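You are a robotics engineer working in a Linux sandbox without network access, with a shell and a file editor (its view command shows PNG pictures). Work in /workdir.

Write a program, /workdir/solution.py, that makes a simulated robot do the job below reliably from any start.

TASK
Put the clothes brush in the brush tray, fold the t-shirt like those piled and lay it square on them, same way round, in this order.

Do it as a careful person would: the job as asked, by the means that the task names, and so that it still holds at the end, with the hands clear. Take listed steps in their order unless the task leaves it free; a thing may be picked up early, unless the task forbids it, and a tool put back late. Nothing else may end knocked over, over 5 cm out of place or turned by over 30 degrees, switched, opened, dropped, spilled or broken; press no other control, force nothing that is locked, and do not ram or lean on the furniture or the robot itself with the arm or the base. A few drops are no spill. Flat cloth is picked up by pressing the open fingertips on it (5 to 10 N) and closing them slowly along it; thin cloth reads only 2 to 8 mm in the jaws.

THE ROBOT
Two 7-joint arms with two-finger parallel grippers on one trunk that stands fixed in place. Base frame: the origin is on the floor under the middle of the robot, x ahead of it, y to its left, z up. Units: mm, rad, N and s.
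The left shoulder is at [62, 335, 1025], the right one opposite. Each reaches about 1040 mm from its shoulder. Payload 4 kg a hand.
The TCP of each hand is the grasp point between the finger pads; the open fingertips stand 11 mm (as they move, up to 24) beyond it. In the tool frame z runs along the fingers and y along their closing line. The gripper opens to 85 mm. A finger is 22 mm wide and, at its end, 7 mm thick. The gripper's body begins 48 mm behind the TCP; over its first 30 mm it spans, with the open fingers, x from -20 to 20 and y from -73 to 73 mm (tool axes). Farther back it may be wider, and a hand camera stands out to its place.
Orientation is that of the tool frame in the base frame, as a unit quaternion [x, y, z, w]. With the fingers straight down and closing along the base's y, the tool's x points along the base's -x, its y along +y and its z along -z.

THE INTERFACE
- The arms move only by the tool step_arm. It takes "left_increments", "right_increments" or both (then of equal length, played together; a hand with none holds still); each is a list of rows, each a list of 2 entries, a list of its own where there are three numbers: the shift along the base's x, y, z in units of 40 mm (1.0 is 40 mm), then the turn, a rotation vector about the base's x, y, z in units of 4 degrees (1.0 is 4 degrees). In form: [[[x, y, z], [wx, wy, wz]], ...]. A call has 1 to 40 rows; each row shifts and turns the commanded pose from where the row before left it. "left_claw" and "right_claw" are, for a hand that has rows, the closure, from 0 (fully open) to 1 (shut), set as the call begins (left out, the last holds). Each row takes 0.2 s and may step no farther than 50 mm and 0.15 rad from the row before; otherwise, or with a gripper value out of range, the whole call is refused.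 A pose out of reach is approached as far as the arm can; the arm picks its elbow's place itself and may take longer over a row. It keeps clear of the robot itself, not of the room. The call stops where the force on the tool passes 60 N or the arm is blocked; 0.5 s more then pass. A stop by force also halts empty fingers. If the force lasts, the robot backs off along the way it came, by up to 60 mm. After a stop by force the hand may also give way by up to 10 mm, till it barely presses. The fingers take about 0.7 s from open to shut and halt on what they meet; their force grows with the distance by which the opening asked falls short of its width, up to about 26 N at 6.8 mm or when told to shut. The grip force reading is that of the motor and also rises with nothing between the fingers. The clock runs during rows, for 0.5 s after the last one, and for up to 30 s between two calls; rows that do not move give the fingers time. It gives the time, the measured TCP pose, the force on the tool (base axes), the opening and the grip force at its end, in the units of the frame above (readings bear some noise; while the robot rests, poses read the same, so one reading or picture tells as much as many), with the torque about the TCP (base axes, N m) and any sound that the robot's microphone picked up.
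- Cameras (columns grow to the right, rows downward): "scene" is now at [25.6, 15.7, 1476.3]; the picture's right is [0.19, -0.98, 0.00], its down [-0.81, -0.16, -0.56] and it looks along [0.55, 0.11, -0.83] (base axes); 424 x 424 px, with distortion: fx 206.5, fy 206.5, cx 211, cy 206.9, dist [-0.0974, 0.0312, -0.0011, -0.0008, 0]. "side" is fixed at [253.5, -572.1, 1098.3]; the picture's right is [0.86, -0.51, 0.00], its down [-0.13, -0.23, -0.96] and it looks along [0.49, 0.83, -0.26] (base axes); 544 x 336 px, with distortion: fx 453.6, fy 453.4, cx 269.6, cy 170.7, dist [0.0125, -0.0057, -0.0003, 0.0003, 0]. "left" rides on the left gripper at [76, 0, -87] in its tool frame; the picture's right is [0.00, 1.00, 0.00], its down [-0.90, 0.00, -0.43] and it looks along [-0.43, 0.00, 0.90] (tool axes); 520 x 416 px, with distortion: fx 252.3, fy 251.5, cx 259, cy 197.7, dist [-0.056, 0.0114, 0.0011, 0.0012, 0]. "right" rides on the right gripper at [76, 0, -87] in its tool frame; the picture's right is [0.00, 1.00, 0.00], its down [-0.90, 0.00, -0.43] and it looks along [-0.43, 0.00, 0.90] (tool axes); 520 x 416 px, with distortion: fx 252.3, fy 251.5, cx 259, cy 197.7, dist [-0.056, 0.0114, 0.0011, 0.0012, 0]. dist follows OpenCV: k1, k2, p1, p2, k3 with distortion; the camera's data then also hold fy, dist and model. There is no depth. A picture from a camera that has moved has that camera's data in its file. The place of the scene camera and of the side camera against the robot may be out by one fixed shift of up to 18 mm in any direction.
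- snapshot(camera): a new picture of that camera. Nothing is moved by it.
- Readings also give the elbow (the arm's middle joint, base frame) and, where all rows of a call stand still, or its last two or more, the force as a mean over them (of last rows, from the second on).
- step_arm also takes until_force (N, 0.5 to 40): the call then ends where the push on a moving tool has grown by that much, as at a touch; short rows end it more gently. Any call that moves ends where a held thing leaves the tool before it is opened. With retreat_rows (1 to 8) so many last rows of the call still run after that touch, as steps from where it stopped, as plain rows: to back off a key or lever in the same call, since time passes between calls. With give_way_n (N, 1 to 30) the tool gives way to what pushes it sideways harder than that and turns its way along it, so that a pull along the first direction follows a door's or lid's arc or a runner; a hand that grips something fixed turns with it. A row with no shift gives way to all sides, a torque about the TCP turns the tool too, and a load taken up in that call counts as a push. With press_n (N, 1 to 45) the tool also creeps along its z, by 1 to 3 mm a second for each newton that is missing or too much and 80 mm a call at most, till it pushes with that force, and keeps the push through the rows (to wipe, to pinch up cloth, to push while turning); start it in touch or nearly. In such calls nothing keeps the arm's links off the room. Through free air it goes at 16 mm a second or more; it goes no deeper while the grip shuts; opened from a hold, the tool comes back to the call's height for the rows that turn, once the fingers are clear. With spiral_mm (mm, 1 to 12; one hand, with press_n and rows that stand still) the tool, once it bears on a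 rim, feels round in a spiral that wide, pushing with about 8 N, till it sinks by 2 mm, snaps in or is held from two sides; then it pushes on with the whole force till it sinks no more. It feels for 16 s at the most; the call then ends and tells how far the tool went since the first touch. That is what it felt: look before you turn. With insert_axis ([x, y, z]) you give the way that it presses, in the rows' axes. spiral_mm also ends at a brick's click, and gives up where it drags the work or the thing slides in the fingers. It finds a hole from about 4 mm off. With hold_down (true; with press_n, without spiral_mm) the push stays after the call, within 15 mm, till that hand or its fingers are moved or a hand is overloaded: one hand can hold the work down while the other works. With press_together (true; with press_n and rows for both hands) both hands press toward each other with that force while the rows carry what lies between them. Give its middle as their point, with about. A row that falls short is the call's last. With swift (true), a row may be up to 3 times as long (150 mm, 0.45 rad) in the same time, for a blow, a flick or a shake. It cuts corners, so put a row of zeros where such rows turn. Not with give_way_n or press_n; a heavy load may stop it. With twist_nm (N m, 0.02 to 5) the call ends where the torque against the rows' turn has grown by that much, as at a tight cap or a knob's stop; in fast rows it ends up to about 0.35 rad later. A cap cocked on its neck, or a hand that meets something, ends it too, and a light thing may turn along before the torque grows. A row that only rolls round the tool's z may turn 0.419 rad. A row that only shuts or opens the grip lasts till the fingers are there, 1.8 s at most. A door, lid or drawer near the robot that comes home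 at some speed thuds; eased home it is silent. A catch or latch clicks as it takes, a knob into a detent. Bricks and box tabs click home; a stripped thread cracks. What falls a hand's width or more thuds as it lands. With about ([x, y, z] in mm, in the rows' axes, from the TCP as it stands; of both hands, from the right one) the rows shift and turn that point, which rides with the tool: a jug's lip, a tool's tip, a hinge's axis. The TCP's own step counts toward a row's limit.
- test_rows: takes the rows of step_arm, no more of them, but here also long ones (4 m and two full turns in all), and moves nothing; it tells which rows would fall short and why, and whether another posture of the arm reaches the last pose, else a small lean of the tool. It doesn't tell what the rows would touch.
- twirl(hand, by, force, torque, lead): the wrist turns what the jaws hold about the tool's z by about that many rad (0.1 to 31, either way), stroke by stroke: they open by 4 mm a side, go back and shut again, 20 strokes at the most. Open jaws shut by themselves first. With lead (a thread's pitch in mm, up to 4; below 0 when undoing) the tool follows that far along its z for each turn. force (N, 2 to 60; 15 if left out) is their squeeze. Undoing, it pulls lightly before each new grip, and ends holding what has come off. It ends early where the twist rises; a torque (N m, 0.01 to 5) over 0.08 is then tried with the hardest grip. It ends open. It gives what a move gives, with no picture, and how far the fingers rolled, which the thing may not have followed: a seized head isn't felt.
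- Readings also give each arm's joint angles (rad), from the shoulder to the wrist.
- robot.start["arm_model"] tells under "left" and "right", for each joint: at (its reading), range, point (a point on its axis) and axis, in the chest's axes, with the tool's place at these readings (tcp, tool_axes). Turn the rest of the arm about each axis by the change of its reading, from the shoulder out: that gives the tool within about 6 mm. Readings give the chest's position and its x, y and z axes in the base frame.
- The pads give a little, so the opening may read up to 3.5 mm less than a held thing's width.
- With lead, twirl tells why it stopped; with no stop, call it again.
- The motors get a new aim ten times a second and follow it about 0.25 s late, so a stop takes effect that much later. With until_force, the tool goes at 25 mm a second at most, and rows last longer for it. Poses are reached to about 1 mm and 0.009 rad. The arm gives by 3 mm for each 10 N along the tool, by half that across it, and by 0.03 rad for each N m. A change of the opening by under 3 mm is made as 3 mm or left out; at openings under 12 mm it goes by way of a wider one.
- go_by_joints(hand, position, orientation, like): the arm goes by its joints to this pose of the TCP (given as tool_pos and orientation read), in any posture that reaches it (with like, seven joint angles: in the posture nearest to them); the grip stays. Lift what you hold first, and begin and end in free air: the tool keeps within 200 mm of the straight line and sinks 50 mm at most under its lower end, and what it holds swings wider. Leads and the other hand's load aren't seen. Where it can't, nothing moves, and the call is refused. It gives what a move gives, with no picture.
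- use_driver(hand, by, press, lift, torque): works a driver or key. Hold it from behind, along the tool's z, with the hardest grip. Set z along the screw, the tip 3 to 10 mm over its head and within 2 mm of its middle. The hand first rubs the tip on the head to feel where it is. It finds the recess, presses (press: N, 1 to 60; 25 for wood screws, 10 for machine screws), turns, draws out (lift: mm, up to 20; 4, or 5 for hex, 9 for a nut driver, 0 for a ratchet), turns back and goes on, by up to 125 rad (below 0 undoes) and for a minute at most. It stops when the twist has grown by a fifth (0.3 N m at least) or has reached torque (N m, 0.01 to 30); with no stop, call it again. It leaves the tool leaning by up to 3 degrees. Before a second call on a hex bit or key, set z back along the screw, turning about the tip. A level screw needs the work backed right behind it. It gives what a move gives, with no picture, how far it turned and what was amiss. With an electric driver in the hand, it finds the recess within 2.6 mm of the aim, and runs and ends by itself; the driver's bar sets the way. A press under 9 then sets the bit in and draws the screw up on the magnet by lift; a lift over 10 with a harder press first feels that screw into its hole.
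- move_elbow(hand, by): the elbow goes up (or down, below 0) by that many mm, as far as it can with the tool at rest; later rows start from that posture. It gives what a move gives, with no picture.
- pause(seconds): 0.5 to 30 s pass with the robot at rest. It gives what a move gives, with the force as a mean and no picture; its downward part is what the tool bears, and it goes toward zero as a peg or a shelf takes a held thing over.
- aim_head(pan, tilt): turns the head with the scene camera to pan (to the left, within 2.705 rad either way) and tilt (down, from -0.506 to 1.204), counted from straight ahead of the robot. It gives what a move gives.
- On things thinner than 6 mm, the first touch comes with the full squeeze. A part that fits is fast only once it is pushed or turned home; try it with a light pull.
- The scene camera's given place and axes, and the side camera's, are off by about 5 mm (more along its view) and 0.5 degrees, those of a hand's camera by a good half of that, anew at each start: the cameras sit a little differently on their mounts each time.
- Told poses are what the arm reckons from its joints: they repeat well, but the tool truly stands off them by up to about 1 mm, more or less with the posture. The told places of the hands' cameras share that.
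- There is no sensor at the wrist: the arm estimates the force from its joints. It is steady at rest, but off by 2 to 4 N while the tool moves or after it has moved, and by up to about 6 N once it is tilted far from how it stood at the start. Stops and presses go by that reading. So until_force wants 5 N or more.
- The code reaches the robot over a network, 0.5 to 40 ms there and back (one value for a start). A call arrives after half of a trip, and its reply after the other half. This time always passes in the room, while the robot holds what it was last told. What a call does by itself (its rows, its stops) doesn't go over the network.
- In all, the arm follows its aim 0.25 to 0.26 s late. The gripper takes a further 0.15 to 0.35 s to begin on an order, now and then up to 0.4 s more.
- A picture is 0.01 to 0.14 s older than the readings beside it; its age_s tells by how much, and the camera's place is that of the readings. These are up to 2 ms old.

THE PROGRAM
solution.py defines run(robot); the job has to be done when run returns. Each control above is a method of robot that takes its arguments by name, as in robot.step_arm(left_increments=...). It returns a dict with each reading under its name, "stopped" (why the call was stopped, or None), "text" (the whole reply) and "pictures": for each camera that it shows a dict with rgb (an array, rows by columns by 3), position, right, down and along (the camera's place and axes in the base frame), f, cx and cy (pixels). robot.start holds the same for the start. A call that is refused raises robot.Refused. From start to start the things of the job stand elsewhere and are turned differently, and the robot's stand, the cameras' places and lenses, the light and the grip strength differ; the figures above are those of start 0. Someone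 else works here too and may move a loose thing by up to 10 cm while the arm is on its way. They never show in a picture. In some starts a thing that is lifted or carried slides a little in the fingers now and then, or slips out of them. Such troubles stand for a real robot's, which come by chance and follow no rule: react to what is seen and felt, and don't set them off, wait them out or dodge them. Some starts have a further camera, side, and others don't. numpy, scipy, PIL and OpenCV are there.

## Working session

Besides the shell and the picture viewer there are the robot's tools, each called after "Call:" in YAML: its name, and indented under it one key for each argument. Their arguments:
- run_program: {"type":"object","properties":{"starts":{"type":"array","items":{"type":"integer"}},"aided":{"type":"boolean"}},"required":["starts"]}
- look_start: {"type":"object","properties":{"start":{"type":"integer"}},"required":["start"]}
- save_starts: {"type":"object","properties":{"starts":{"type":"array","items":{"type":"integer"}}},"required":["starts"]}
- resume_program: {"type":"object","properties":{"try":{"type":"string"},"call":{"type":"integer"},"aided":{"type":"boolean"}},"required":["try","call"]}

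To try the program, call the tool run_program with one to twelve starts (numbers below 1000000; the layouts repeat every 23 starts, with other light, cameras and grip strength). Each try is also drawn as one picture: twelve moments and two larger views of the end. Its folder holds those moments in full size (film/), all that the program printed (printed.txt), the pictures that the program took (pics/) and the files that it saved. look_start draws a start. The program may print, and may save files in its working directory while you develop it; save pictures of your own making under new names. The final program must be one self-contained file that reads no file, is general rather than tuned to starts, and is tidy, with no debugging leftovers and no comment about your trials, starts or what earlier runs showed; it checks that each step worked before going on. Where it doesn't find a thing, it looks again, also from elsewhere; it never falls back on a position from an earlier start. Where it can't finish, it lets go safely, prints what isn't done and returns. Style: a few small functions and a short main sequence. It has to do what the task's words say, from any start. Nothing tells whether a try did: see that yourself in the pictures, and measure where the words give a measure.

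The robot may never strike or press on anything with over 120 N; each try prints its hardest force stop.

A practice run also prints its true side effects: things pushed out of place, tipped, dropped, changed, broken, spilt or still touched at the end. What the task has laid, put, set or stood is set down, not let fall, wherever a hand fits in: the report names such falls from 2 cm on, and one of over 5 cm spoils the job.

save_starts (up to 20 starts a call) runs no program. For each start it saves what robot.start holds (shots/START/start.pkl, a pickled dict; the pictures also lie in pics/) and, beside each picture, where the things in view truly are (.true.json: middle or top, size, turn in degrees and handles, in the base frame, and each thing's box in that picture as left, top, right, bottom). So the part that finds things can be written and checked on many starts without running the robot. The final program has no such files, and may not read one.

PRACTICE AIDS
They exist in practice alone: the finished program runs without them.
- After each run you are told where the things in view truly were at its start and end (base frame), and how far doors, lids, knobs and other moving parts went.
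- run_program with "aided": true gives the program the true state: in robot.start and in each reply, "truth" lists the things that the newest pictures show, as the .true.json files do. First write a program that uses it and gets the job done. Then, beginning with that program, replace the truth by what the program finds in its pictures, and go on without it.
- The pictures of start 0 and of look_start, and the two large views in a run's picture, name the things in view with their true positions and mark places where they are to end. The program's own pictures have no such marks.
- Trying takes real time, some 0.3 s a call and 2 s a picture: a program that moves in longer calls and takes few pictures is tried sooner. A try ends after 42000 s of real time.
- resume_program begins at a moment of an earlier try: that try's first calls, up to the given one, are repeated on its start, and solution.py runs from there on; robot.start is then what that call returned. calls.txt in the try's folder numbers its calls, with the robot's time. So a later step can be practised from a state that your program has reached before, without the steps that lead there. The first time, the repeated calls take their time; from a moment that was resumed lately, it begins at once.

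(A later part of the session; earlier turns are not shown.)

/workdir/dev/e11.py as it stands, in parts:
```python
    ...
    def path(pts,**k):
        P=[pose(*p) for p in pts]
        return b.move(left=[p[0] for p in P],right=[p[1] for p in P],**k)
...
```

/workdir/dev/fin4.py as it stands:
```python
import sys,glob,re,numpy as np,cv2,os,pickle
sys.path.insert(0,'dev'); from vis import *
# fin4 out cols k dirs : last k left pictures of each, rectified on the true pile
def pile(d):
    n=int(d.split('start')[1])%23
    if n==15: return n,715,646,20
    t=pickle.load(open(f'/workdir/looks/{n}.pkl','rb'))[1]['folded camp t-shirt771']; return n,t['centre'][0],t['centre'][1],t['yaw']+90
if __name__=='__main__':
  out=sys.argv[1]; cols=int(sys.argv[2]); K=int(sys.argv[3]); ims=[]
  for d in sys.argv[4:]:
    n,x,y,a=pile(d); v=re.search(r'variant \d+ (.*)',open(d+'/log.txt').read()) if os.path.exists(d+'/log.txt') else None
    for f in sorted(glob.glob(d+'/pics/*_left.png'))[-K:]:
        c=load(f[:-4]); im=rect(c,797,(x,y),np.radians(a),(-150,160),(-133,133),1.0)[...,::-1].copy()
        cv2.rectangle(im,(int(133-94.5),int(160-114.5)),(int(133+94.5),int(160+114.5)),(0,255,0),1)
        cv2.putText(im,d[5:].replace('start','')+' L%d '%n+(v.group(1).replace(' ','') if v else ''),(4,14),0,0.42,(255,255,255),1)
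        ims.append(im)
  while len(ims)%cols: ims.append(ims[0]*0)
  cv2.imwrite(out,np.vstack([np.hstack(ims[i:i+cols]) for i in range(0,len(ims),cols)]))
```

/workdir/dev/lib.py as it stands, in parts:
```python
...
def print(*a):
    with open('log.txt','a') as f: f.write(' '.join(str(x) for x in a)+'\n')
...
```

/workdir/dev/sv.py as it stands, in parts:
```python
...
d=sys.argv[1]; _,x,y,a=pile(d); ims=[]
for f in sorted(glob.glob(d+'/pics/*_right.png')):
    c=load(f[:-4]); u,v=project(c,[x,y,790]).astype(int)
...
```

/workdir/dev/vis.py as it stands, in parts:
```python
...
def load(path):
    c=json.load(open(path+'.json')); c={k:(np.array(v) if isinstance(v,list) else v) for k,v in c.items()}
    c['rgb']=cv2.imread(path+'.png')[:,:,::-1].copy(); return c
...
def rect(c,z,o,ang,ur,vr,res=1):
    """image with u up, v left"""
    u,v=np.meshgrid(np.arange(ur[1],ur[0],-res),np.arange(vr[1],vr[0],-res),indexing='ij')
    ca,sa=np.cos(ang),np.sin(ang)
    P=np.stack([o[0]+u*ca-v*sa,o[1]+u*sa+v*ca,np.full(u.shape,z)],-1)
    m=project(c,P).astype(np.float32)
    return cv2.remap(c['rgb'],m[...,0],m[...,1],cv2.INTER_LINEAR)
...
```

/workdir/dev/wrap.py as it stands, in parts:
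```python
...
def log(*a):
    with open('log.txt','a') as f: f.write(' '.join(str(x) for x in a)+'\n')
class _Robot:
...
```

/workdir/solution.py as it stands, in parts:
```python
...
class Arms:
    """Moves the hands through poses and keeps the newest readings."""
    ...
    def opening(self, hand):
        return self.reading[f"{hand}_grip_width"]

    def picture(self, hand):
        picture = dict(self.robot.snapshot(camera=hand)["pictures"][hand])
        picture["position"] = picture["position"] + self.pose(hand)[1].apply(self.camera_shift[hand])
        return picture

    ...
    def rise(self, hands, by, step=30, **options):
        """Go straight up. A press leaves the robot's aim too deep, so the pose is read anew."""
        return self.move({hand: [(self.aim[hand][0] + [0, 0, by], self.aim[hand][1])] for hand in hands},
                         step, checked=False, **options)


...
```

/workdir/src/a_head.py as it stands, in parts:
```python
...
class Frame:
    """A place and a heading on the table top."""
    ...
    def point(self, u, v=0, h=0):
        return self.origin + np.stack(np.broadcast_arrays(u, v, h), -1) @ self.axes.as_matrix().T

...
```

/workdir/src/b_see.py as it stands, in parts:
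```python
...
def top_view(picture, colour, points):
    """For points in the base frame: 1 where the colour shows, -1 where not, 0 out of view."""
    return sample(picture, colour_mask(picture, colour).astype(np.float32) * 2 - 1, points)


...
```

View /workdir/pics/f.png

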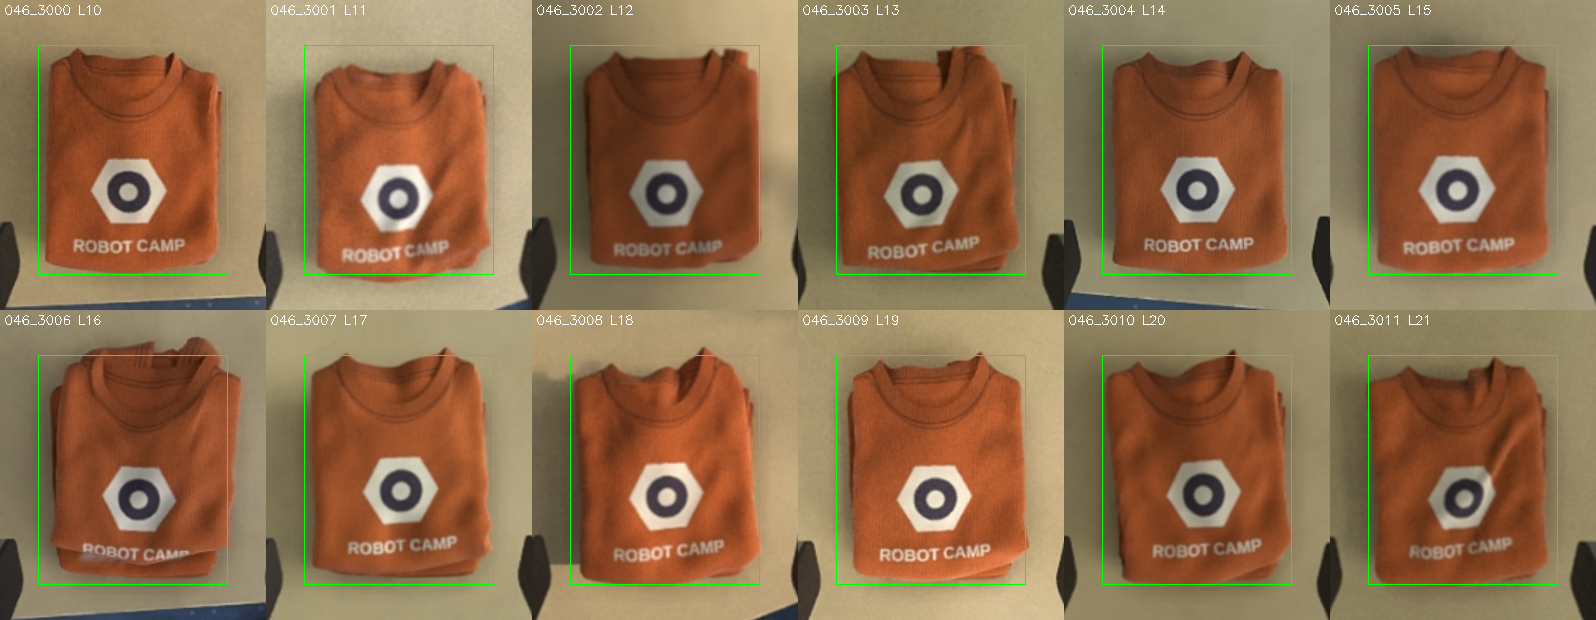

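View /workdir/runs/046_start3006/film.png

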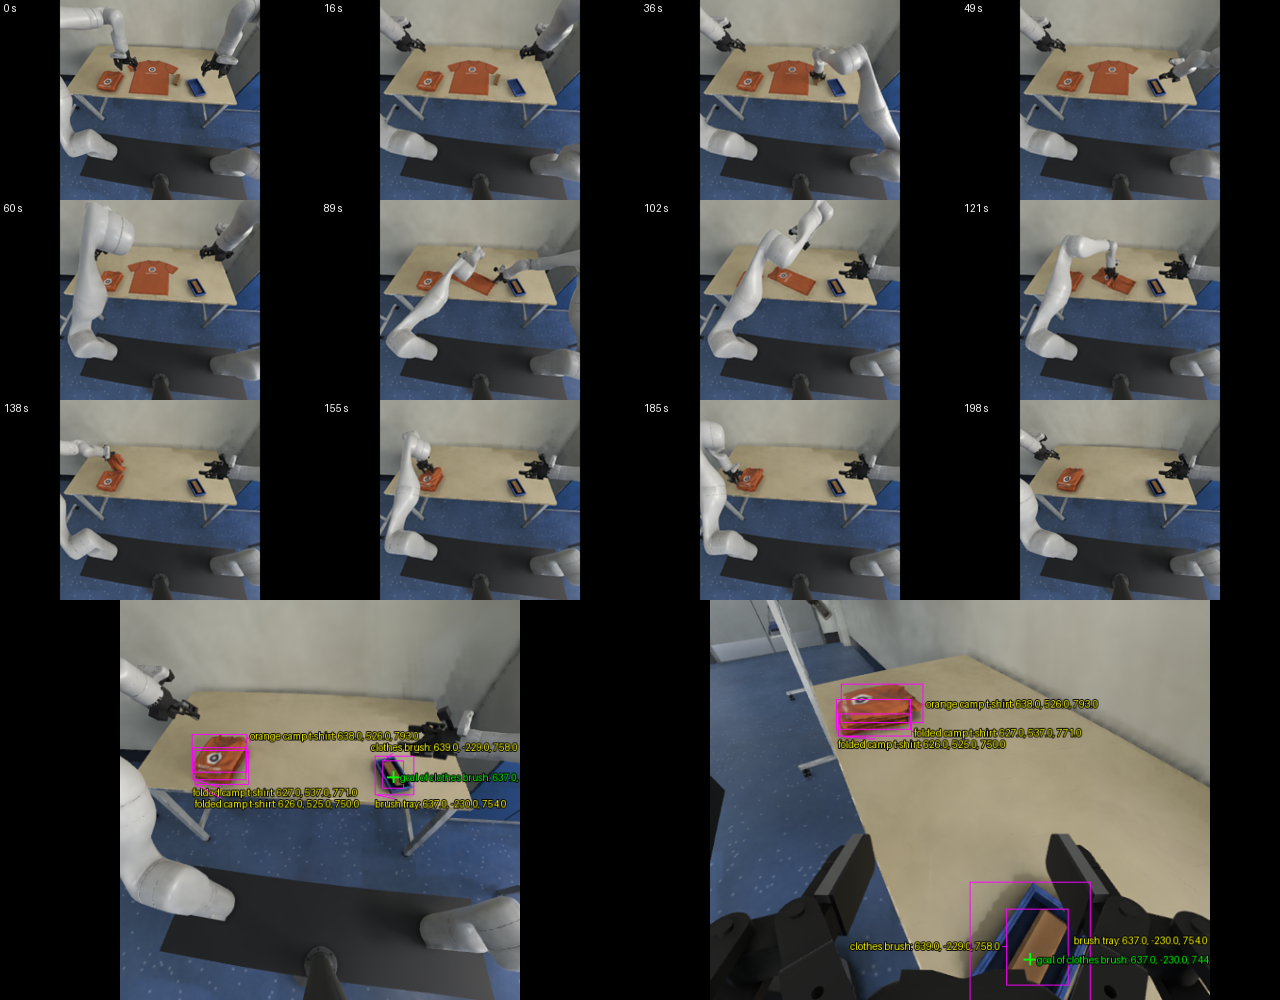

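```bash
cd /workdir && ls runs/046_start3006/pics runs/046_start3006/film | head -80; cut -c1-150 runs/046_start3006/calls.txt | sed -n 50,110p; python3 dev/fin4.py pics/f.png 6 6 runs/046_start3006 runs/046_start3011; ls dev
```

```text
runs/046_start3006/film:
00_0s.png
01_16s.png
02_36s.png
03_49s.png
04_60s.png
05_89s.png
06_102s.png
07_121s.png
08_138s.png
09_155s.png
10_185s.png
11_198s.png

runs/046_start3006/pics:
000_left.json
000_left.png
000_right.json
000_right.png
000_scene.json
000_scene.png
000_side.json
000_side.png
006_right.json
006_right.png
008_right.json
008_right.png
010_right.json
010_right.png
013_right.json
013_right.png
015_right.json
015_right.png
017_right.json
017_right.png
020_right.json
020_right.png
022_right.json
022_right.png
034_right.json
034_right.png
037_right.json
037_right.png
039_right.json
039_right.png
041_left.json
041_left.png
043_left.json
043_left.png
046_left.json
046_left.png
048_left.json
048_left.png
051_left.json
051_left.png
053_left.json
053_left.png
056_right.json
056_right.png
070_left.json
070_left.png
071_right.json
071_right.png
074_left.json
074_left.png
095_right.json
095_right.png
102_left.json
102_left.png
110_left.json
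110_left.png
118_left.json
118_left.png
126_left.json
126_left.png
133_left.json
133_left.png
50 79.9 s step_arm
51 83.8 s step_arm
52 89.5 s step_arm
53 90.6 s step_arm
54 92.1 s step_arm
55 94.8 s step_arm
56 97.9 s step_arm
57 98.0 s snapshot
58 98.2 s snapshot
59 101.5 s step_arm
60 101.6 s snapshot
61 106.0 s step_arm
62 107.9 s step_arm
63 110.5 s step_arm
64 112.2 s step_arm
65 113.9 s step_arm
66 114.8 s step_arm
67 116.5 s step_arm
68 117.7 s step_arm
69 119.2 s step_arm
70 120.7 s step_arm
71 126.4 s step_arm
72 127.5 s step_arm
73 129.2 s step_arm
74 132.7 s step_arm
75 138.4 s step_arm
76 138.4 s snapshot
77 140.8 s step_arm
78 142.1 s step_arm
79 143.8 s step_arm
80 146.8 s step_arm
81 149.9 s step_arm
82 150.0 s snapshot
83 152.4 s step_arm
84 153.3 s step_arm
85 154.7 s step_arm
86 156.1 s step_arm
87 157.2 s step_arm
88 159.6 s step_arm
89 159.6 s snapshot
90 162.1 s step_arm
91 163.0 s step_arm
92 164.4 s step_arm
93 165.3 s step_arm
94 166.6 s step_arm
95 168.2 s step_arm
96 168.2 s snapshot
97 170.6 s step_arm
98 171.6 s step_arm
99 172.5 s step_arm
100 173.4 s step_arm
101 174.5 s step_arm
102 176.1 s step_arm
103 176.1 s snapshot
104 184.7 s step_arm
105 193.2 s step_arm
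106 195.1 s step_arm
107 198.2 s step_arm
108 198.2 s snapshot
all.sh
col.py
col2.py
col3.py
col4.py
col5.py
e1.py
e10.py
e11.py
e2.py
e3.py
e4.py
e5.py
e6.py
e7.py
e8.py
e9.py
ease.py
ease2.py
fin.py
fin2.py
fin3.py
fin4.py
fin5.py
fin6.py
flaps.py
hang.py
jr.py
lib.py
look.py
mk.sh
mont.py
piles.py
reach.py
rep.sh
route.py
seq.py
span.py
sv.py
v1.py
v_dry.py
vis.py
wrap.py
x1.py
x2.py
x3.py
x4.py
```

View /workdir/pics/f.png

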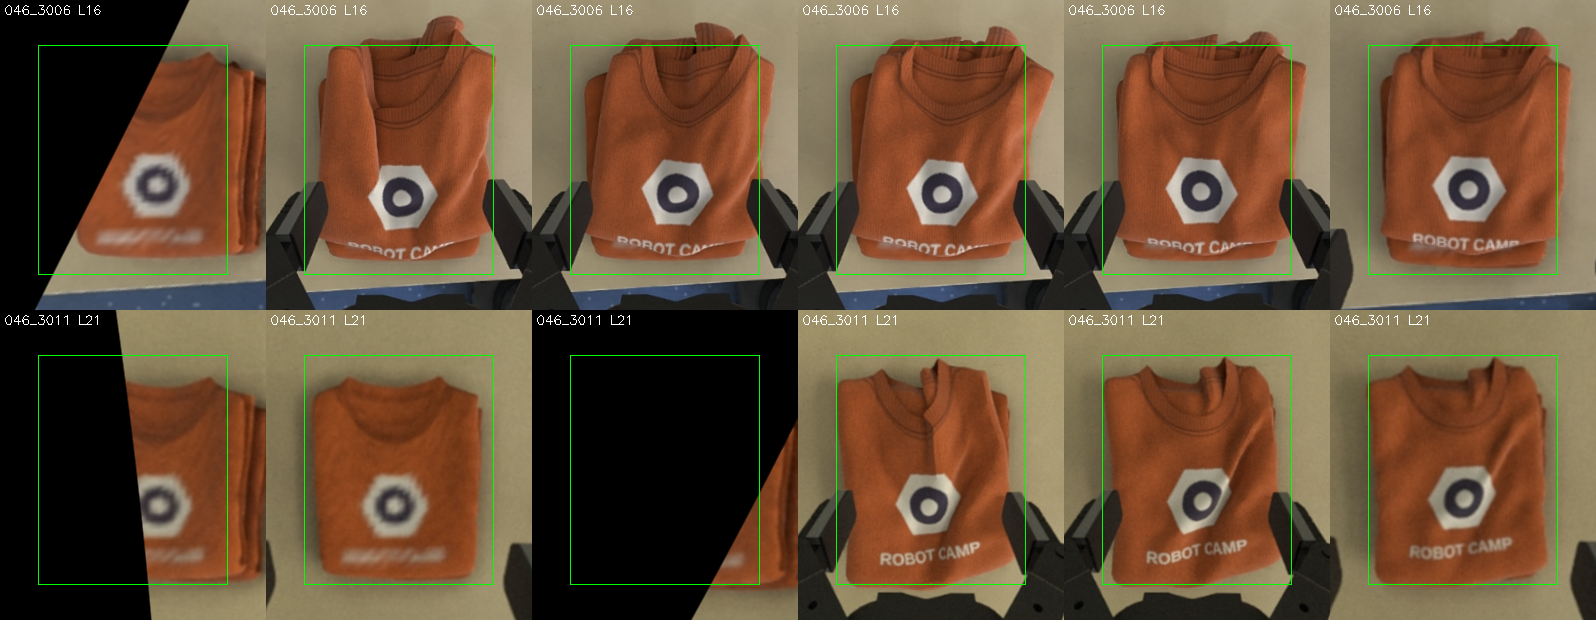

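```bash
cd /workdir && cp solution.py dev/solution_046.py && cat dev/mk.sh dev/wrap.py dev/v1.py; cat dev/vis.py; python3 - <<'E'
import cv2,glob,numpy as np
rows=[]
for s in (3006,3004,3011):
    d=f'runs/046_start{s}/pics/'
    L=sorted(glob.glob(d+'*_left.png')); R=sorted(glob.glob(d+'*_right.png'))
    r=R[-1]; n=int(r.split('/')[-1][:3]); l=[x for x in L if int(x.split('/')[-1][:3])<n][-1]
    rows.append(np.hstack([cv2.imread(l),cv2.resize(cv2.imread(r)[0:208,80:340],None,fx=2,fy=2,interpolation=cv2.INTER_CUBIC)]))
cv2.imwrite('pics/a.png',np.vstack(rows))
E
```

```text
#!/bin/sh
cd /workdir; if [ -n "$1" ]; then cat src/*.py dev/wrap.py dev/$1 > solution.py; else cat src/*.py > solution.py; fi; python3 -c "import solution"; wc -l solution.py


# ======== dev wrapper
import time as _t, sys as _s
_T0=_t.time(); _G={}
def log(*a):
    with open('log.txt','a') as f: f.write(' '.join(str(x) for x in a)+'\n')
class _Robot:
    def __init__(s,r): s._r=r; s.start=r.start; s.Refused=r.Refused; s.note(r.start)
    def note(s,L):
        for t in L.get('truth',[]):
            if t['name']=='clothes brush': _G['brush']=Frame(t['centre'],t['yaw'])
            if t['name']=='brush tray': _G['tray']=Frame(t.get('centre',t.get('top')),t['yaw'])
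            if t['name'].startswith('folded') and t['centre'][2]>760: _G['pile']=Frame(t['centre'],t['yaw']+90)
            if 'own_corners' in t:
                c=np.array(t['own_corners']); o=(c[0]+c[1])/2; d=np.array(t['neck'])-o; _G['t-shirt']=_G['folded strip']=Frame(o,np.degrees(np.arctan2(d[1],d[0]))); _G['cloth']=t
    def __getattr__(s,name):
        def call(**k):
            f=_s._getframe(1); tag=[]
            while f and f.f_code.co_name!='run':
                if f.f_code.co_name not in('move','carry'): tag.append(f.f_code.co_name)
                f=f.f_back
            if _G.get('dry') and 'press_n' in k: del k['press_n']
            try: L=getattr(s._r,name)(**k)
            except s.Refused as e: log('REFUSED',name,e); raise
            s.note(L)
            if name=='snapshot':
                log('snap',k['camera'],*tag[:3]); _G['pic']=L['pictures'][k['camera']]
                if 'cloth' in _G and 'pile' in _G and _G['cloth']['lies_open']<0.9:
                    t=_G['cloth']; log('   truth',*[(q,np.round(_G['pile'].local(np.array(t[q]))).astype(int).tolist()) for q in ('own_corners','neck','centre')],t['top_z'],t['lies_open'])
                    if 'check_pile' in tag: log('FINAL',t)
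                return L
            hs=[h for h in HANDS if h+'_increments' in k or k.get('hand')==h]
            log('/'.join(tag[:2]),'t=%.1f'%L['time'],'wall=%d'%(_t.time()-_T0),(L['stopped'] or '')[:90],*[f"| {h[0]} {L[h+'_tool_pos']} F{L[h+'_ft_force']} w{L[h+'_grip_width']} g{L[h+'_grip_force']} q{np.round(L[h+'_joint angles'],1).tolist()}" for h in hs])
            if 'short' in L['text']: log('SHORT',L['text'].split('\n')[-1][:200])
            return L
        return call
_bm=best_match
def best_match(picture,shape,centre,reach,yaws,cell):
    sc,f=_bm(picture,shape,centre,reach,yaws,cell)
    if cell==1:
        T=_G.get(shape.name)
        log('  see',shape.name,round(sc,2),f.origin[:2].round(),round(f.yaw,1),*(['err',T.local(f.origin)[:2].round(1),round(f.yaw-T.yaw,1)] if T else []))
        if shape.name=='folded strip' and sc>0.6:
            us=np.arange(-30,480); vs=np.arange(-130,131); m=top_view(picture,'cloth',f.point(us[:,None],vs,6))>0
            E={u:(int(vs[m[u+30]].max()),int(vs[m[u+30]].min())) for u in (20,80,150,220,280,340,390) if m[u+30].any()}
            W=~m[295:365,75:185]
            log('  STRIP w',[a-b for a,b in E.values()],'mid',[(a+b)/2 for a,b in E.values()],'u',us[m.sum(1)>80][0],us[m.sum(1)>5][-1],'logo',round(np.nonzero(W)[1].mean()-55,1),*(['flaps',f.local(np.array(_G['cloth']['own_corners']+[_G['cloth']['neck']])).round().astype(int).tolist(),_G['cloth']['top_z']] if 'cloth' in _G else []))
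    return sc,f
_fp=fold_onto_pile
def fold_onto_pile(arms,strip,pile):
    log('pile',pile.origin,pile.yaw); log('shift',arms.camera_shift); return _fp(arms,strip,pile)
_fw=follow_pile
def follow_pile(p,a,b):
    q=_fw(p,a,b); log('follow',q.distance(p)); return q
_sc=see_collar
def see_collar(p,f):
    r=_sc(p,f); log('COLLAR','%d/%d'%(round(r[0]),r[1]),r[2]); return r
def dry():
    """keep the hands off the cloth"""
    global holds_cloth,on_side_fold,on_cross_fold,find,smooth_top
    _G['dry']=True; holds_cloth=lambda *a:True
    a,b,c=on_side_fold,on_cross_fold,find
    on_side_fold=lambda P:a([(f,(s[0],max(s[1],45)),(h[0],max(h[1],45)),t) for f,s,h,t in P])
    on_cross_fold=lambda p,y,h,tilt=0:b(p,y,max(h,90 if tilt else 45),tilt)
    def find(arms,hand,shape,near=None):
        if shape is not STRIP: return c(arms,hand,shape,near)
        arms.move({hand:[close_view(hand,shape,near,near.yaw)]}); return near
    smooth_top=lambda *a:None
_run=run
_FS={(223.4, 211.0, 197.7): 3, (189.7, 211.0, 197.7): 56, (233.7, 211.0, 197.7): 64, (207.9, 211.0, 197.7): 54, (181.4, 211.0, 197.7): 23, (203.6, 211.0, 197.7): 33, (213.2, 211.0, 197.7): 8, (207.1, 211.0, 197.7): 21, (195.1, 211.0, 197.7): 5, (177.2, 211.0, 197.7): 17, (198.6, 211.0, 197.7): 46, (229.2, 211.0, 197.7): 9, (190.5, 211.0, 197.7): 2, (237.7, 211.0, 197.7): 68, (239.7, 211.0, 197.7): 57, (184.6, 211.0, 197.7): 11, (224.3, 211.0, 197.7): 13, (205.0, 211.0, 197.7): 6, (180.6, 211.0, 197.7): 14, (246.2, 211.0, 197.7): 19, (210.8, 211.0, 197.7): 65, (189.0, 211.0, 197.7): 60, (188.6, 211.0, 197.7): 51, (244.5, 211.0, 197.7): 41, (207.4, 211.0, 197.7): 7, (206.5, 211.0, 197.7): 0, (231.1, 211.0, 197.7): 31, (176.7, 211.0, 197.7): 44, (204.8, 211.0, 197.7): 22, (227.6, 211.0, 197.7): 20, (191.9, 211.0, 197.7): 10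, (220.3, 211.0, 197.7): 18, (219.0, 211.0, 197.7): 15, (215.7, 211.0, 197.7): 45, (208.3, 211.0, 197.7): 37, (241.4, 211.0, 197.7): 12, (182.0, 211.0, 197.7): 1, (227.8, 211.0, 197.7): 4, (209.2, 211.0, 197.7): 38, (186.6, 211.0, 197.7): 28, (198.7, 211.0, 197.7): 34}
def run(robot):
    P=robot.start['pictures']; n=_FS.get((P['scene']['f'],P['scene']['cx'],P['left']['cy']),-1)
    if n==1 and robot.start['left_tool_pos'][0]>520: n=16
    r=_Robot(robot); variant(n); _run(r)
def variant(n):
    log('variant',n,'-')
import numpy as np, cv2, json
def load(path):
    c=json.load(open(path+'.json')); c={k:(np.array(v) if isinstance(v,list) else v) for k,v in c.items()}
    c['rgb']=cv2.imread(path+'.png')[:,:,::-1].copy(); return c
def project(c,P):
    d=np.asarray(P,float)-c['position']; z=d@c['along']; x=d@c['right']/z; y=d@c['down']/z
    k1,k2,p1,p2,k3=c['dist']; r=x*x+y*y; g=1+k1*r+k2*r*r+k3*r**3
    u=c['f']*(x*g+2*p1*x*y+p2*(r+2*x*x))+c['cx']; v=c['fy']*(y*g+p1*(r+2*y*y)+2*p2*x*y)+c['cy']
    bad=(z<1)|(r>3)
    return np.stack([np.where(bad,-1e3,u),np.where(bad,-1e3,v)],-1)
def rect(c,z,o,ang,ur,vr,res=1):
    """image with u up, v left"""
    u,v=np.meshgrid(np.arange(ur[1],ur[0],-res),np.arange(vr[1],vr[0],-res),indexing='ij')
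    ca,sa=np.cos(ang),np.sin(ang)
    P=np.stack([o[0]+u*ca-v*sa,o[1]+u*sa+v*ca,np.full(u.shape,z)],-1)
    m=project(c,P).astype(np.float32)
    return cv2.remap(c['rgb'],m[...,0],m[...,1],cv2.INTER_LINEAR)
def grid(im,ur,vr,res=1,step=50):
    im=im[:,:,::-1].copy(); ov=im.copy()
    for u in range(int(np.ceil(ur[0]/step))*step,int(ur[1]),step):
        r=int((ur[1]-u)/res); cv2.line(ov,(0,r),(im.shape[1],r),(255,255,255),1); cv2.putText(im,str(u),(2,r-2),0,0.35,(0,255,255),1)
    for v in range(int(np.ceil(vr[0]/step))*step,int(vr[1]),step):
        r=int((vr[1]-v)/res); cv2.line(ov,(r,0),(r,im.shape[0]),(255,255,255),1); cv2.putText(im,str(v),(r+2,10),0,0.35,(0,255,255),1)
    return cv2.addWeighted(im,0.8,ov,0.2,0)
```

View /workdir/pics/a.png

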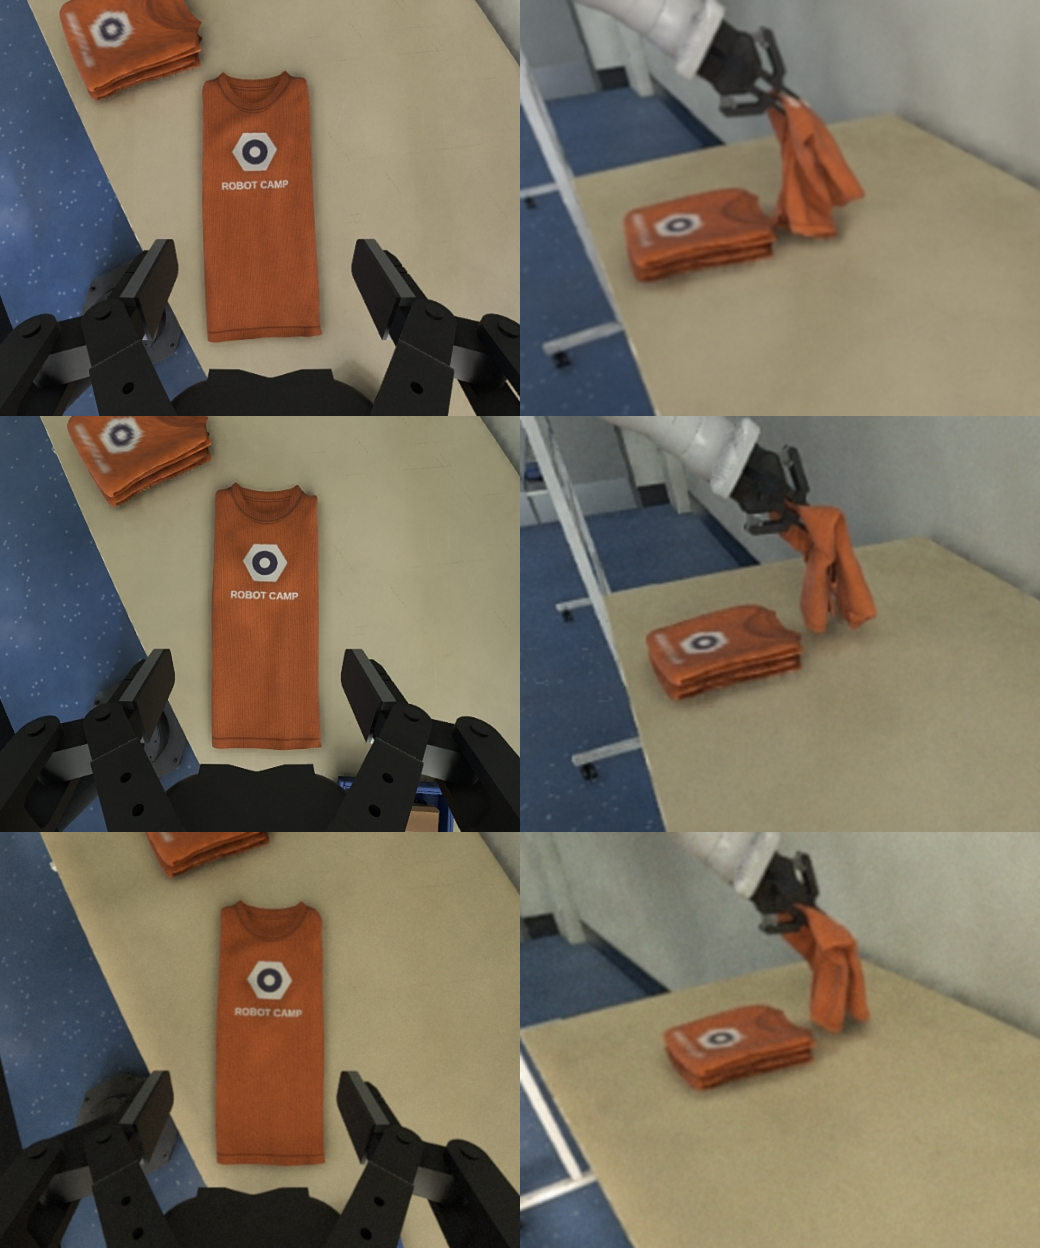

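```bash
cd /workdir && for s in 3004 3011 3000 3005; do awk '{if (NR>1) printf "%d:%.1f ", $1, $2-p; p=$2} END{print ""}' runs/046_start$s/calls.txt | grep -o " 6[0-9]:[0-9.]*\| 7[0-9]:[0-9.]*" | tr -d '\n'; echo; done; awk '{if (NR>1) printf "%d:%.1f ", $1, $2-p; p=$2} END{print ""}' runs/046_start3006/calls.txt | grep -o " 6[0-9]:[0-9.]*\| 7[0-9]:[0-9.]*" | tr -d '\n'; echo
for d in runs/042* runs/043*; do echo "$d $(grep 'pinch_middle/fold_onto' $d/log.txt | grep -v snap | tail -1 | grep -o 'w[0-9.]* g[0-9.]*') $(grep -A1 'snap left.*smooth_top' $d/log.txt | grep truth | head -1 | cut -c1-170)"; done
cat src/*.py dev/wrap.py > solution.py; cat >> solution.py <<'E'
def run(robot):
    r=_Robot(robot); arms=Arms(r); log('start',arms.reading['left_tool_pos'],arms.opening('left'),arms.reading['text'][-400:])
    arms.picture('right'); arms.picture('left')
    arms.rise(['left'],45); arms.picture('right'); arms.picture('left')
    arms.rise(['left'],120); arms.picture('right'); arms.picture('left')
E
```

```text
 60:0.2 61:3.0 62:0.0 63:4.6 64:1.2 65:1.6 66:1.5 67:1.4 68:1.0 69:1.8 70:1.3 71:1.5 72:1.9 73:2.0 74:0.9 75:1.7 76:3.2 77:5.7 78:0.0 79:2.4
 60:0.0 61:4.4 62:1.1 63:1.7 64:1.5 65:1.5 66:1.2 67:1.5 68:1.1 69:1.5 70:1.8 71:1.9 72:0.9 73:1.9 74:3.3 75:5.9 76:0.0 77:2.4 78:1.3 79:1.7
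 60:0.0 61:4.5 62:1.1 63:1.4 64:1.5 65:1.6 66:0.9 67:1.6 68:1.1 69:1.6 70:1.5 71:2.2 72:1.7 73:1.7 74:3.6 75:5.7 76:0.1 77:2.4 78:1.3 79:1.8
 60:0.0 61:5.2 62:1.1 63:1.9 64:2.0 65:1.5 66:1.0 67:1.5 68:1.1 69:1.9 70:1.7 71:2.8 72:0.9 73:1.7 74:2.7 75:6.1 76:0.0 77:2.5 78:1.3 79:1.8
 60:0.1 61:4.4 62:1.9 63:2.6 64:1.7 65:1.7 66:0.9 67:1.7 68:1.2 69:1.5 70:1.5 71:5.7 72:1.1 73:1.7 74:3.5 75:5.7 76:0.0 77:2.4 78:1.3 79:1.7
runs/042_start16 w7.6 g23.2    truth ('own_corners', [[87, 15, 70], [107, -8, 59], [11, 58, 61], [12, -69, 45]]) ('neck', [91, 5, 77]) ('centre', [-15, 4, 57]) 828.0 0.24
runs/042_start17 w7.9 g20.8    truth ('own_corners', [[93, 8, 55], [87, -82, 58], [32, 36, 67], [1, -76, 48]]) ('neck', [91, 25, 67]) ('centre', [-15, 0, 60]) 833.0 0.24
runs/042_start20 w8.0 g37.9    truth ('own_corners', [[77, -5, 65], [118, -36, 47], [13, 57, 63], [7, -77, 53]]) ('neck', [92, 8, 66]) ('centre', [-16, 1, 57]) 834.0 0.24
runs/042_start21 w7.3 g37.2    truth ('own_corners', [[76, -14, 58], [98, -7, 53], [-1, 69, 59], [27, -58, 53]]) ('neck', [91, 3, 80]) ('centre', [-17, 2, 57]) 830.0 0.24
runs/042_start22 w7.6 g18.6    truth ('own_corners', [[77, 1, 65], [101, -33, 53], [8, 61, 63], [15, -68, 53]]) ('neck', [92, 13, 67]) ('centre', [-18, 1, 57]) 831.0 0.24
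runs/042_start3 w6.9 g22.8    truth ('own_corners', [[100, 11, 55], [95, -10, 59], [13, 67, 64], [24, -41, 50]]) ('neck', [94, 2, 60]) ('centre', [-8, 5, 56]) 826.0 0.24
runs/042_start37 w7.7 g29.4    truth ('own_corners', [[78, 0, 47], [83, -1, 62], [6, 67, 62], [13, -65, 52]]) ('neck', [90, 11, 68]) ('centre', [-20, 2, 59]) 825.0 0.24
runs/042_start41 w7.6 g37.4    truth ('own_corners', [[75, 25, 56], [95, -12, 53], [6, 65, 61], [17, -62, 52]]) ('neck', [85, 29, 49]) ('centre', [-18, 6, 56]) 822.0 0.25
runs/042_start44 w7.6 g22.0    truth ('own_corners', [[79, 5, 65], [96, 0, 57], [6, 69, 67], [21, -65, 54]]) ('neck', [93, 14, 84]) ('centre', [-16, 3, 56]) 827.0 0.25
runs/042_start51 w7.7 g27.3    truth ('own_corners', [[86, -1, 68], [96, -17, 58], [11, 56, 60], [0, -75, 48]]) ('neck', [88, -6, 71]) ('centre', [-18, -2, 56]) 823.0 0.24
runs/042_start56 w6.9 g30.0    truth ('own_corners', [[80, 7, 67], [88, -5, 51], [15, 62, 65], [16, -69, 51]]) ('neck', [93, -17, 75]) ('centre', [-15, 1, 58]) 827.0 0.24
runs/042_start64 w7.2 g25.7    truth ('own_corners', [[75, 13, 64], [84, -4, 55], [11, 65, 63], [15, -73, 49]]) ('neck', [96, 5, 70]) ('centre', [-17, 1, 55]) 824.0 0.25
runs/043_start17 w7.7 g21.8    truth ('own_corners', [[82, 8, 55], [86, -11, 58], [24, 58, 61], [12, -64, 45]]) ('neck', [95, -8, 69]) ('centre', [-13, 4, 59]) 833.0 0.23
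runs/043_start70 w8.1 g24.2    truth ('own_corners', [[85, -1, 69], [100, -7, 55], [19, 57, 66], [13, -76, 43]]) ('neck', [98, -6, 70]) ('centre', [-11, -1, 60]) 830.0 0.24
runs/043_start71 w7.5 g28.1    truth ('own_corners', [[94, 0, 59], [111, -18, 53], [18, 55, 70], [8, -78, 50]]) ('neck', [97, -3, 61]) ('centre', [-11, -2, 57]) 819.0 0.25
runs/043_start72 w7.6 g15.7    truth ('own_corners', [[106, 14, 66], [122, -24, 51], [21, 60, 68], [9, -65, 46]]) ('neck', [98, -4, 79]) ('centre', [-4, 1, 61]) 837.0 0.23
runs/043_start75 w8.4 g22.1    truth ('own_corners', [[85, 15, 63], [113, 5, 57], [18, 59, 63], [20, -66, 46]]) ('neck', [100, 4, 62]) ('centre', [-8, 4, 57]) 835.0 0.24
runs/043_start76 w7.6 g8.3    truth ('own_corners', [[84, -3, 67], [90, -18, 62], [22, 70, 63], [36, -58, 49]]) ('neck', [107, 5, 76]) ('centre', [-7, 2, 58]) 828.0 0.25
runs/043_start78 w7.1 g28.1    truth ('own_corners', [[117, 8, 56], [140, -59, 41], [6, 67, 63], [23, -65, 56]]) ('neck', [96, 24, 72]) ('centre', [1, 0, 57]) 823.0 0.25
runs/043_start80 w7.1 g12.9    truth ('own_corners', [[97, 13, 63], [114, -10, 54], [20, 58, 65], [38, -60, 52]]) ('neck', [103, -11, 77]) ('centre', [-1, -1, 59]) 833.0 0.24
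runs/043_start81 w7.0 g14.1    truth ('own_corners', [[94, 16, 63], [105, -15, 57], [25, 58, 67], [23, -72, 50]]) ('neck', [105, -12, 67]) ('centre', [-4, -2, 58]) 830.0 0.23
runs/043_start82 w7.2 g23.6    truth ('own_corners', [[95, 6, 50], [106, -10, 67], [15, 60, 62], [15, -65, 44]]) ('neck', [96, 4, 71]) ('centre', [-7, 3, 58]) 829.0 0.23
runs/043_start84 w6.8 g26.4    truth ('own_corners', [[108, 8, 60], [113, 12, 51], [20, 66, 66], [43, -48, 49]]) ('neck', [106, 18, 70]) ('centre', [2, 6, 59]) 827.0 0.24
runs/043_start88 w6.8 g37.4    truth ('own_corners', [[95, 1, 67], [110, 7, 58], [17, 55, 58], [15, -68, 55]]) ('neck', [98, -8, 65]) ('centre', [-7, 0, 56]) 820.0 0.25
```

Call:
resume_program:
  try: "046_start3006"
  call: 71
  aided: true

```text
start 3006: the program ran to its end; ended at 129 s after 8 calls; force stops 0; side effects: camp tee is still touched; picture: runs/047_start3006/film.png
truly, at the start (base frame, mm): clothes brush middle [708.0, -63.0, 754.0], turned -11.0 degrees; brush tray top [637.0, -230.0, 744.0], turned 21.0 degrees; orange camp t-shirt middle [757.0, 180.0, 742.0], its own corners (two of the hem, then the upper outer ends) [[517.0, 335.0, 742.0], [533.0, 3.0, 742.0], [883.0, -67.0, 743.0], [860.0, 437.0, 743.0]], the middle of its top edge [959.0, 189.0, 742.0], 100% lying open; brush tray middle [637.0, -230.0, 754.0], turned 21.0 degrees; folded camp t-shirt middle [627.0, 537.0, 771.0], turned -91.0 degrees; folded camp t-shirt middle [626.0, 525.0, 750.0], turned -94.0 degrees
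truly, at the end (base frame, mm): clothes brush middle [639.0, -229.0, 758.0], turned 22.0 degrees; brush tray top [637.0, -230.0, 744.0], turned 21.0 degrees; orange camp t-shirt middle [687.0, 163.0, 841.0], its own corners (two of the hem, then the upper outer ends) [[621.0, 108.0, 741.0], [668.0, 71.0, 741.0], [660.0, 198.0, 831.0], [750.0, 144.0, 835.0]], the middle of its top edge [694.0, 153.0, 749.0], 16% lying open; brush tray middle [637.0, -230.0, 754.0], turned 21.0 degrees; folded camp t-shirt middle [627.0, 537.0, 771.0], turned -91.0 degrees; folded camp t-shirt middle [626.0, 525.0, 750.0], turned -94.0 degrees
```

```bash
cd /workdir && cp dev/solution_046.py solution.py; cut -c1-260 runs/047_start3006/log.txt; ls runs/047_start3006/pics; grep 'pinch_middle' runs/043_start78/log.txt | cut -c1-150; python3 - <<'E'
import cv2,glob,numpy as np
d='runs/047_start3006/pics/'
L=sorted(glob.glob(d+'*_left.png'))[-3:]; R=sorted(glob.glob(d+'*_right.png'))[-3:]
cv2.imwrite('pics/a.png',np.vstack([np.hstack([cv2.imread(x) for x in X]) for X in (L,R)]))
E
```

```text
start [691.0, 165.1, 768.7] 6.7 33, 0.75]
right_moment: [-0.24, 0.1, -0.17]
right_grip_width: 85.2
right_grip_force: 0.1
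right_joint angles: [-1.126, 1.218, -1.613, 2.023, 0.571, 0.309, 0.709]
right_elbow: [218.0, -689.9, 1175.9]
left joints allow a turn about the tool's z of: [3.316, -3.665]
chest position: [-0.0, -0.0, 1024.8]
chest axes: [[1.0, 0.0, 0.0002], [0.0, 1.0, 0.0], [-0.0002, 0.0, 1.0]]
head pan, tilt: [0.117, 0.976]
snap right picture
   truth ('own_corners', [[-25, -544, 2], [22, -566, 2], [55, -288, 5], [158, -335, 1]]) ('neck', [132, -230, 2]) ('centre', [68, -380, 9]) 785.0 0.41
snap left picture
   truth ('own_corners', [[-25, -544, 2], [22, -566, 2], [55, -288, 5], [158, -335, 1]]) ('neck', [132, -230, 2]) ('centre', [68, -380, 9]) 785.0 0.41
rise t=127.4 wall=688  | l [688.5, 164.8, 808.0] F[0.7, 0.1, -0.4] w6.5 g16.2 q[0.2, 1.0, -0.1, 0.9, 0.1, 1.2, 0.1]
snap right picture
   truth ('own_corners', [[-26, -534, 2], [24, -561, 2], [51, -298, 5], [153, -352, 1]]) ('neck', [130, -240, 2]) ('centre', [66, -380, 21]) 824.0 0.4
snap left picture
   truth ('own_corners', [[-26, -534, 2], [24, -561, 2], [51, -298, 5], [153, -352, 1]]) ('neck', [130, -240, 2]) ('centre', [66, -380, 21]) 824.0 0.4
rise t=129.1 wall=718  | l [688.6, 165.5, 928.6] F[-0.8, 0.4, 1.8] w6.5 g16.8 q[0.2, 0.9, -0.1, 0.8, 0.1, 1.5, 0.1]
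snap right picture
   truth ('own_corners', [[1, -429, 1], [49, -465, 1], [39, -337, 91], [130, -391, 95]]) ('neck', [75, -383, 9]) ('centre', [67, -373, 101]) 945.0 0.16
snap left picture
   truth ('own_corners', [[1, -429, 1], [49, -465, 1], [39, -338, 91], [130, -391, 95]]) ('neck', [74, -383, 9]) ('centre', [67, -373, 101]) 945.0 0.16
090_right.json
090_right.png
091_left.json
091_left.png
094_right.json
094_right.png
095_left.json
095_left.png
097_right.json
097_right.png
098_left.json
098_left.png
pinch_middle/fold_onto_pile t=112.5 wall=567  | l [675.0, 183.6, 799.0] F[-1.0, 0.8, -0.7] w85.2 g0.0 q[0.3, 1.0, 0.1, 1.0, -0.1, 1.1, 0.2]
pinch_middle/fold_onto_pile t=114.4 wall=591  | l [676.6, 187.5, 759.8] F[0.1, 1.5, 0.1] w85.2 g0.1 q[0.3, 1.1, 0.1, 1.1, -0.1, 1.0, 0.2]
grip/pinch_middle t=116.2 wall=639  | l [678.7, 187.8, 762.4] F[-2.6, 1.3, 7.9] w64.8 g2.3 q[0.3, 1.1, 0.1, 1.1, -0.1, 1.0, 0.2]
grip/pinch_middle t=117.5 wall=676  | l [680.5, 188.3, 766.8] F[-0.2, 1.6, 10.5] w40.3 g2.6 q[0.3, 1.0, 0.1, 1.1, -0.1, 1.0, 0.2]
grip/pinch_middle t=119.0 wall=728  | l [679.4, 188.4, 769.1] F[2.5, 1.9, 7.2] w19.5 g1.2 q[0.3, 1.0, 0.1, 1.1, -0.1, 1.0, 0.2]
pinch_middle/fold_onto_pile t=120.1 wall=757 stopped in row 2 (left hand): the held thing left the tool; the commanded pose is now the  | l [671.8, 18
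grip/pinch_middle t=121.7 wall=771  | l [671.8, 180.3, 798.4] F[-0.5, 0.1, 0.5] w85.2 g0.0 q[0.3, 1.0, 0.1, 1.1, -0.1, 1.1, 0.2]
pinch_middle/fold_onto_pile t=122.8 wall=780  | l [673.8, 181.2, 759.5] F[0.3, 0.2, 1.3] w85.2 g0.0 q[0.3, 1.0, 0.1, 1.1, -0.1, 1.0, 0.2]
grip/pinch_middle t=124.3 wall=815  | l [676.9, 182.9, 762.7] F[1.1, 2.0, 8.3] w63.9 g3.1 q[0.3, 1.0, 0.1, 1.1, -0.1, 1.0, 0.2]
grip/pinch_middle t=126.0 wall=863  | l [676.9, 183.2, 767.3] F[1.2, 2.7, 7.2] w40.9 g2.2 q[0.3, 1.0, 0.1, 1.1, -0.1, 1.0, 0.2]
grip/pinch_middle t=128.7 wall=962  | l [676.2, 182.4, 769.8] F[1.3, 1.0, 6.5] w7.8 g28.0 q[0.3, 1.0, 0.1, 1.1, -0.1, 1.0, 0.2]
pinch_middle/fold_onto_pile t=129.6 wall=998  | l [671.8, 181.3, 808.6] F[1.3, 0.8, 0.0] w7.1 g28.1 q[0.3, 1.0, 0.1, 1.0, -0.1, 1.1, 0.2]
```

View /workdir/pics/a.png

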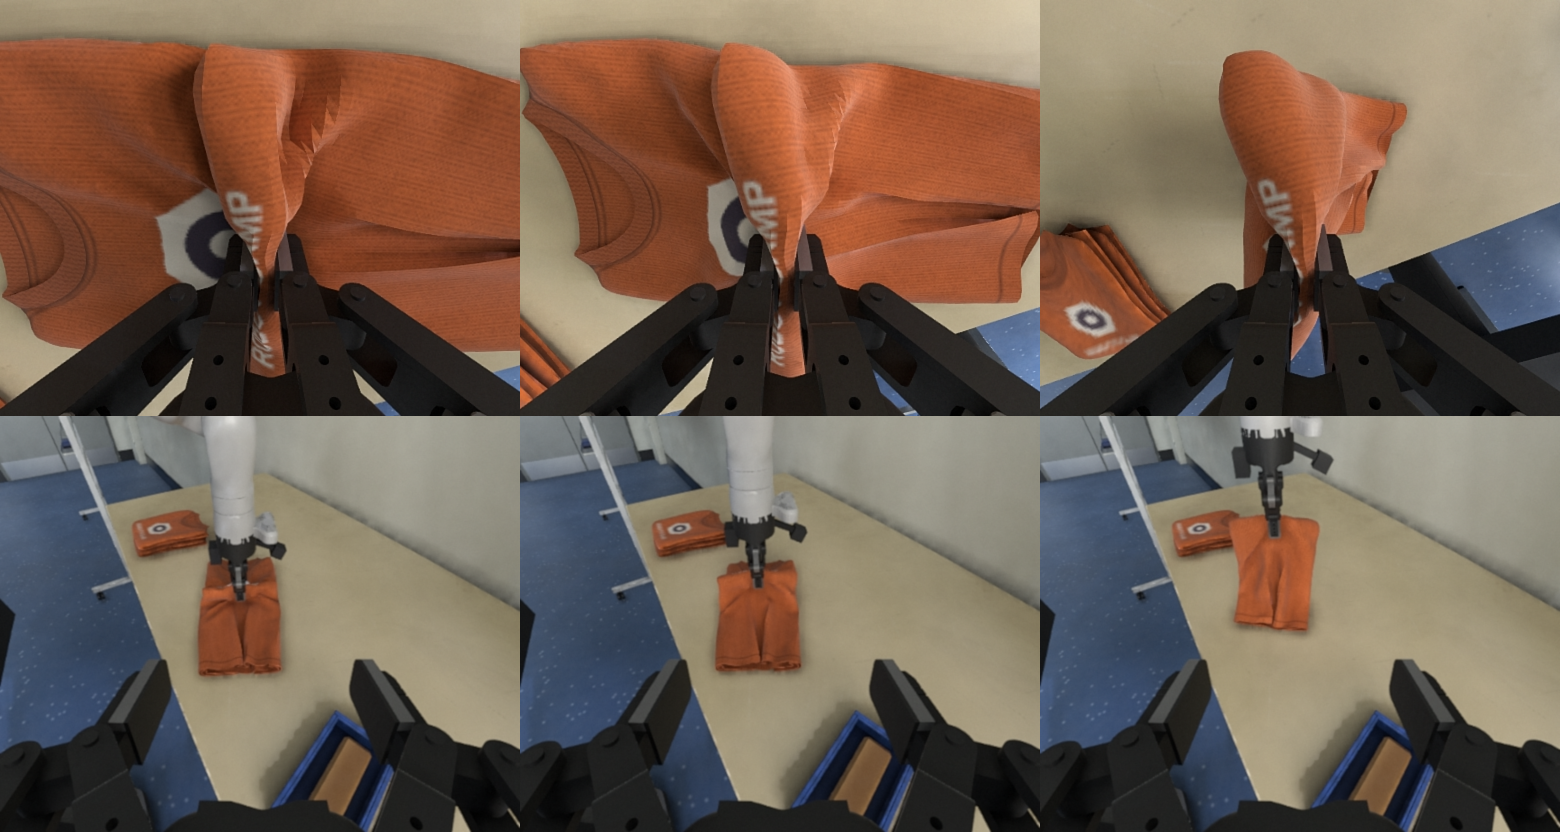

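```bash
cd /workdir && cat > dev/far.py <<'E'
import sys,glob,numpy as np,cv2
sys.path.insert(0,'dev'); sys.path.insert(0,'.')
from vis import *; from fin4 import pile
import solution_046 as S
def far_edge(picture,p,h=45,n=12):
    us=np.arange(60,200)
    c=(S.top_view(picture,'cloth',p.point(us[:,None],np.arange(-130,91),h))>0).sum(1)
    return us[0]+(c>n).sum()
if __name__=='__main__':
  ims=[]; ks=[int(k) for k in sys.argv[1].split(',')]
  for d in sys.argv[2:]:
    n,x,y,a=pile(d); P=S.Frame((x,y),a); out=[]
    for k in ks:
        f=sorted(glob.glob(d+'/pics/*_right.png'))[k]; c=load(f[:-4])
        e=far_edge(c,P); out.append([far_edge(c,P,45,q) for q in (5,12,30,60)])
        im=rect(c,785,(x,y),np.radians(a),(-120,200),(-133,133),1.0)[...,::-1].copy()
        cv2.rectangle(im,(int(133-94.5),int(200-114.5)),(int(133+94.5),int(200+114.5)),(0,255,0),1); cv2.line(im,(0,200-e),(30,200-e),(255,0,0),1)
        cv2.putText(im,d[5:].replace('start','')+' %d'%a,(4,14),0,0.42,(255,255,255),1); ims.append(im)
    print(d,round(a),np.array(out).tolist())
  while len(ims)%6: ims.append(ims[0]*0)
  cv2.imwrite('pics/a.png',np.vstack([np.hstack(ims[i:i+6]) for i in range(0,len(ims),6)]))
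E
python3 dev/far.py -2 runs/046_start*
```

```text
runs/046_start3000 7 [[90, 88, 87, 86]]
runs/046_start3001 -13 [[97, 96, 95, 93]]
runs/046_start3002 -3 [[94, 93, 93, 91]]
runs/046_start3003 -8 [[90, 89, 88, 85]]
runs/046_start3004 4 [[93, 93, 91, 88]]
runs/046_start3005 20 [[76, 75, 73, 71]]
runs/046_start3006 -1 [[90, 90, 89, 87]]
runs/046_start3007 -15 [[98, 98, 96, 94]]
runs/046_start3008 -21 [[109, 109, 109, 109]]
runs/046_start3009 32 [[71, 70, 68, 66]]
runs/046_start3010 9 [[94, 94, 92, 89]]
runs/046_start3011 8 [[86, 85, 84, 82]]
```

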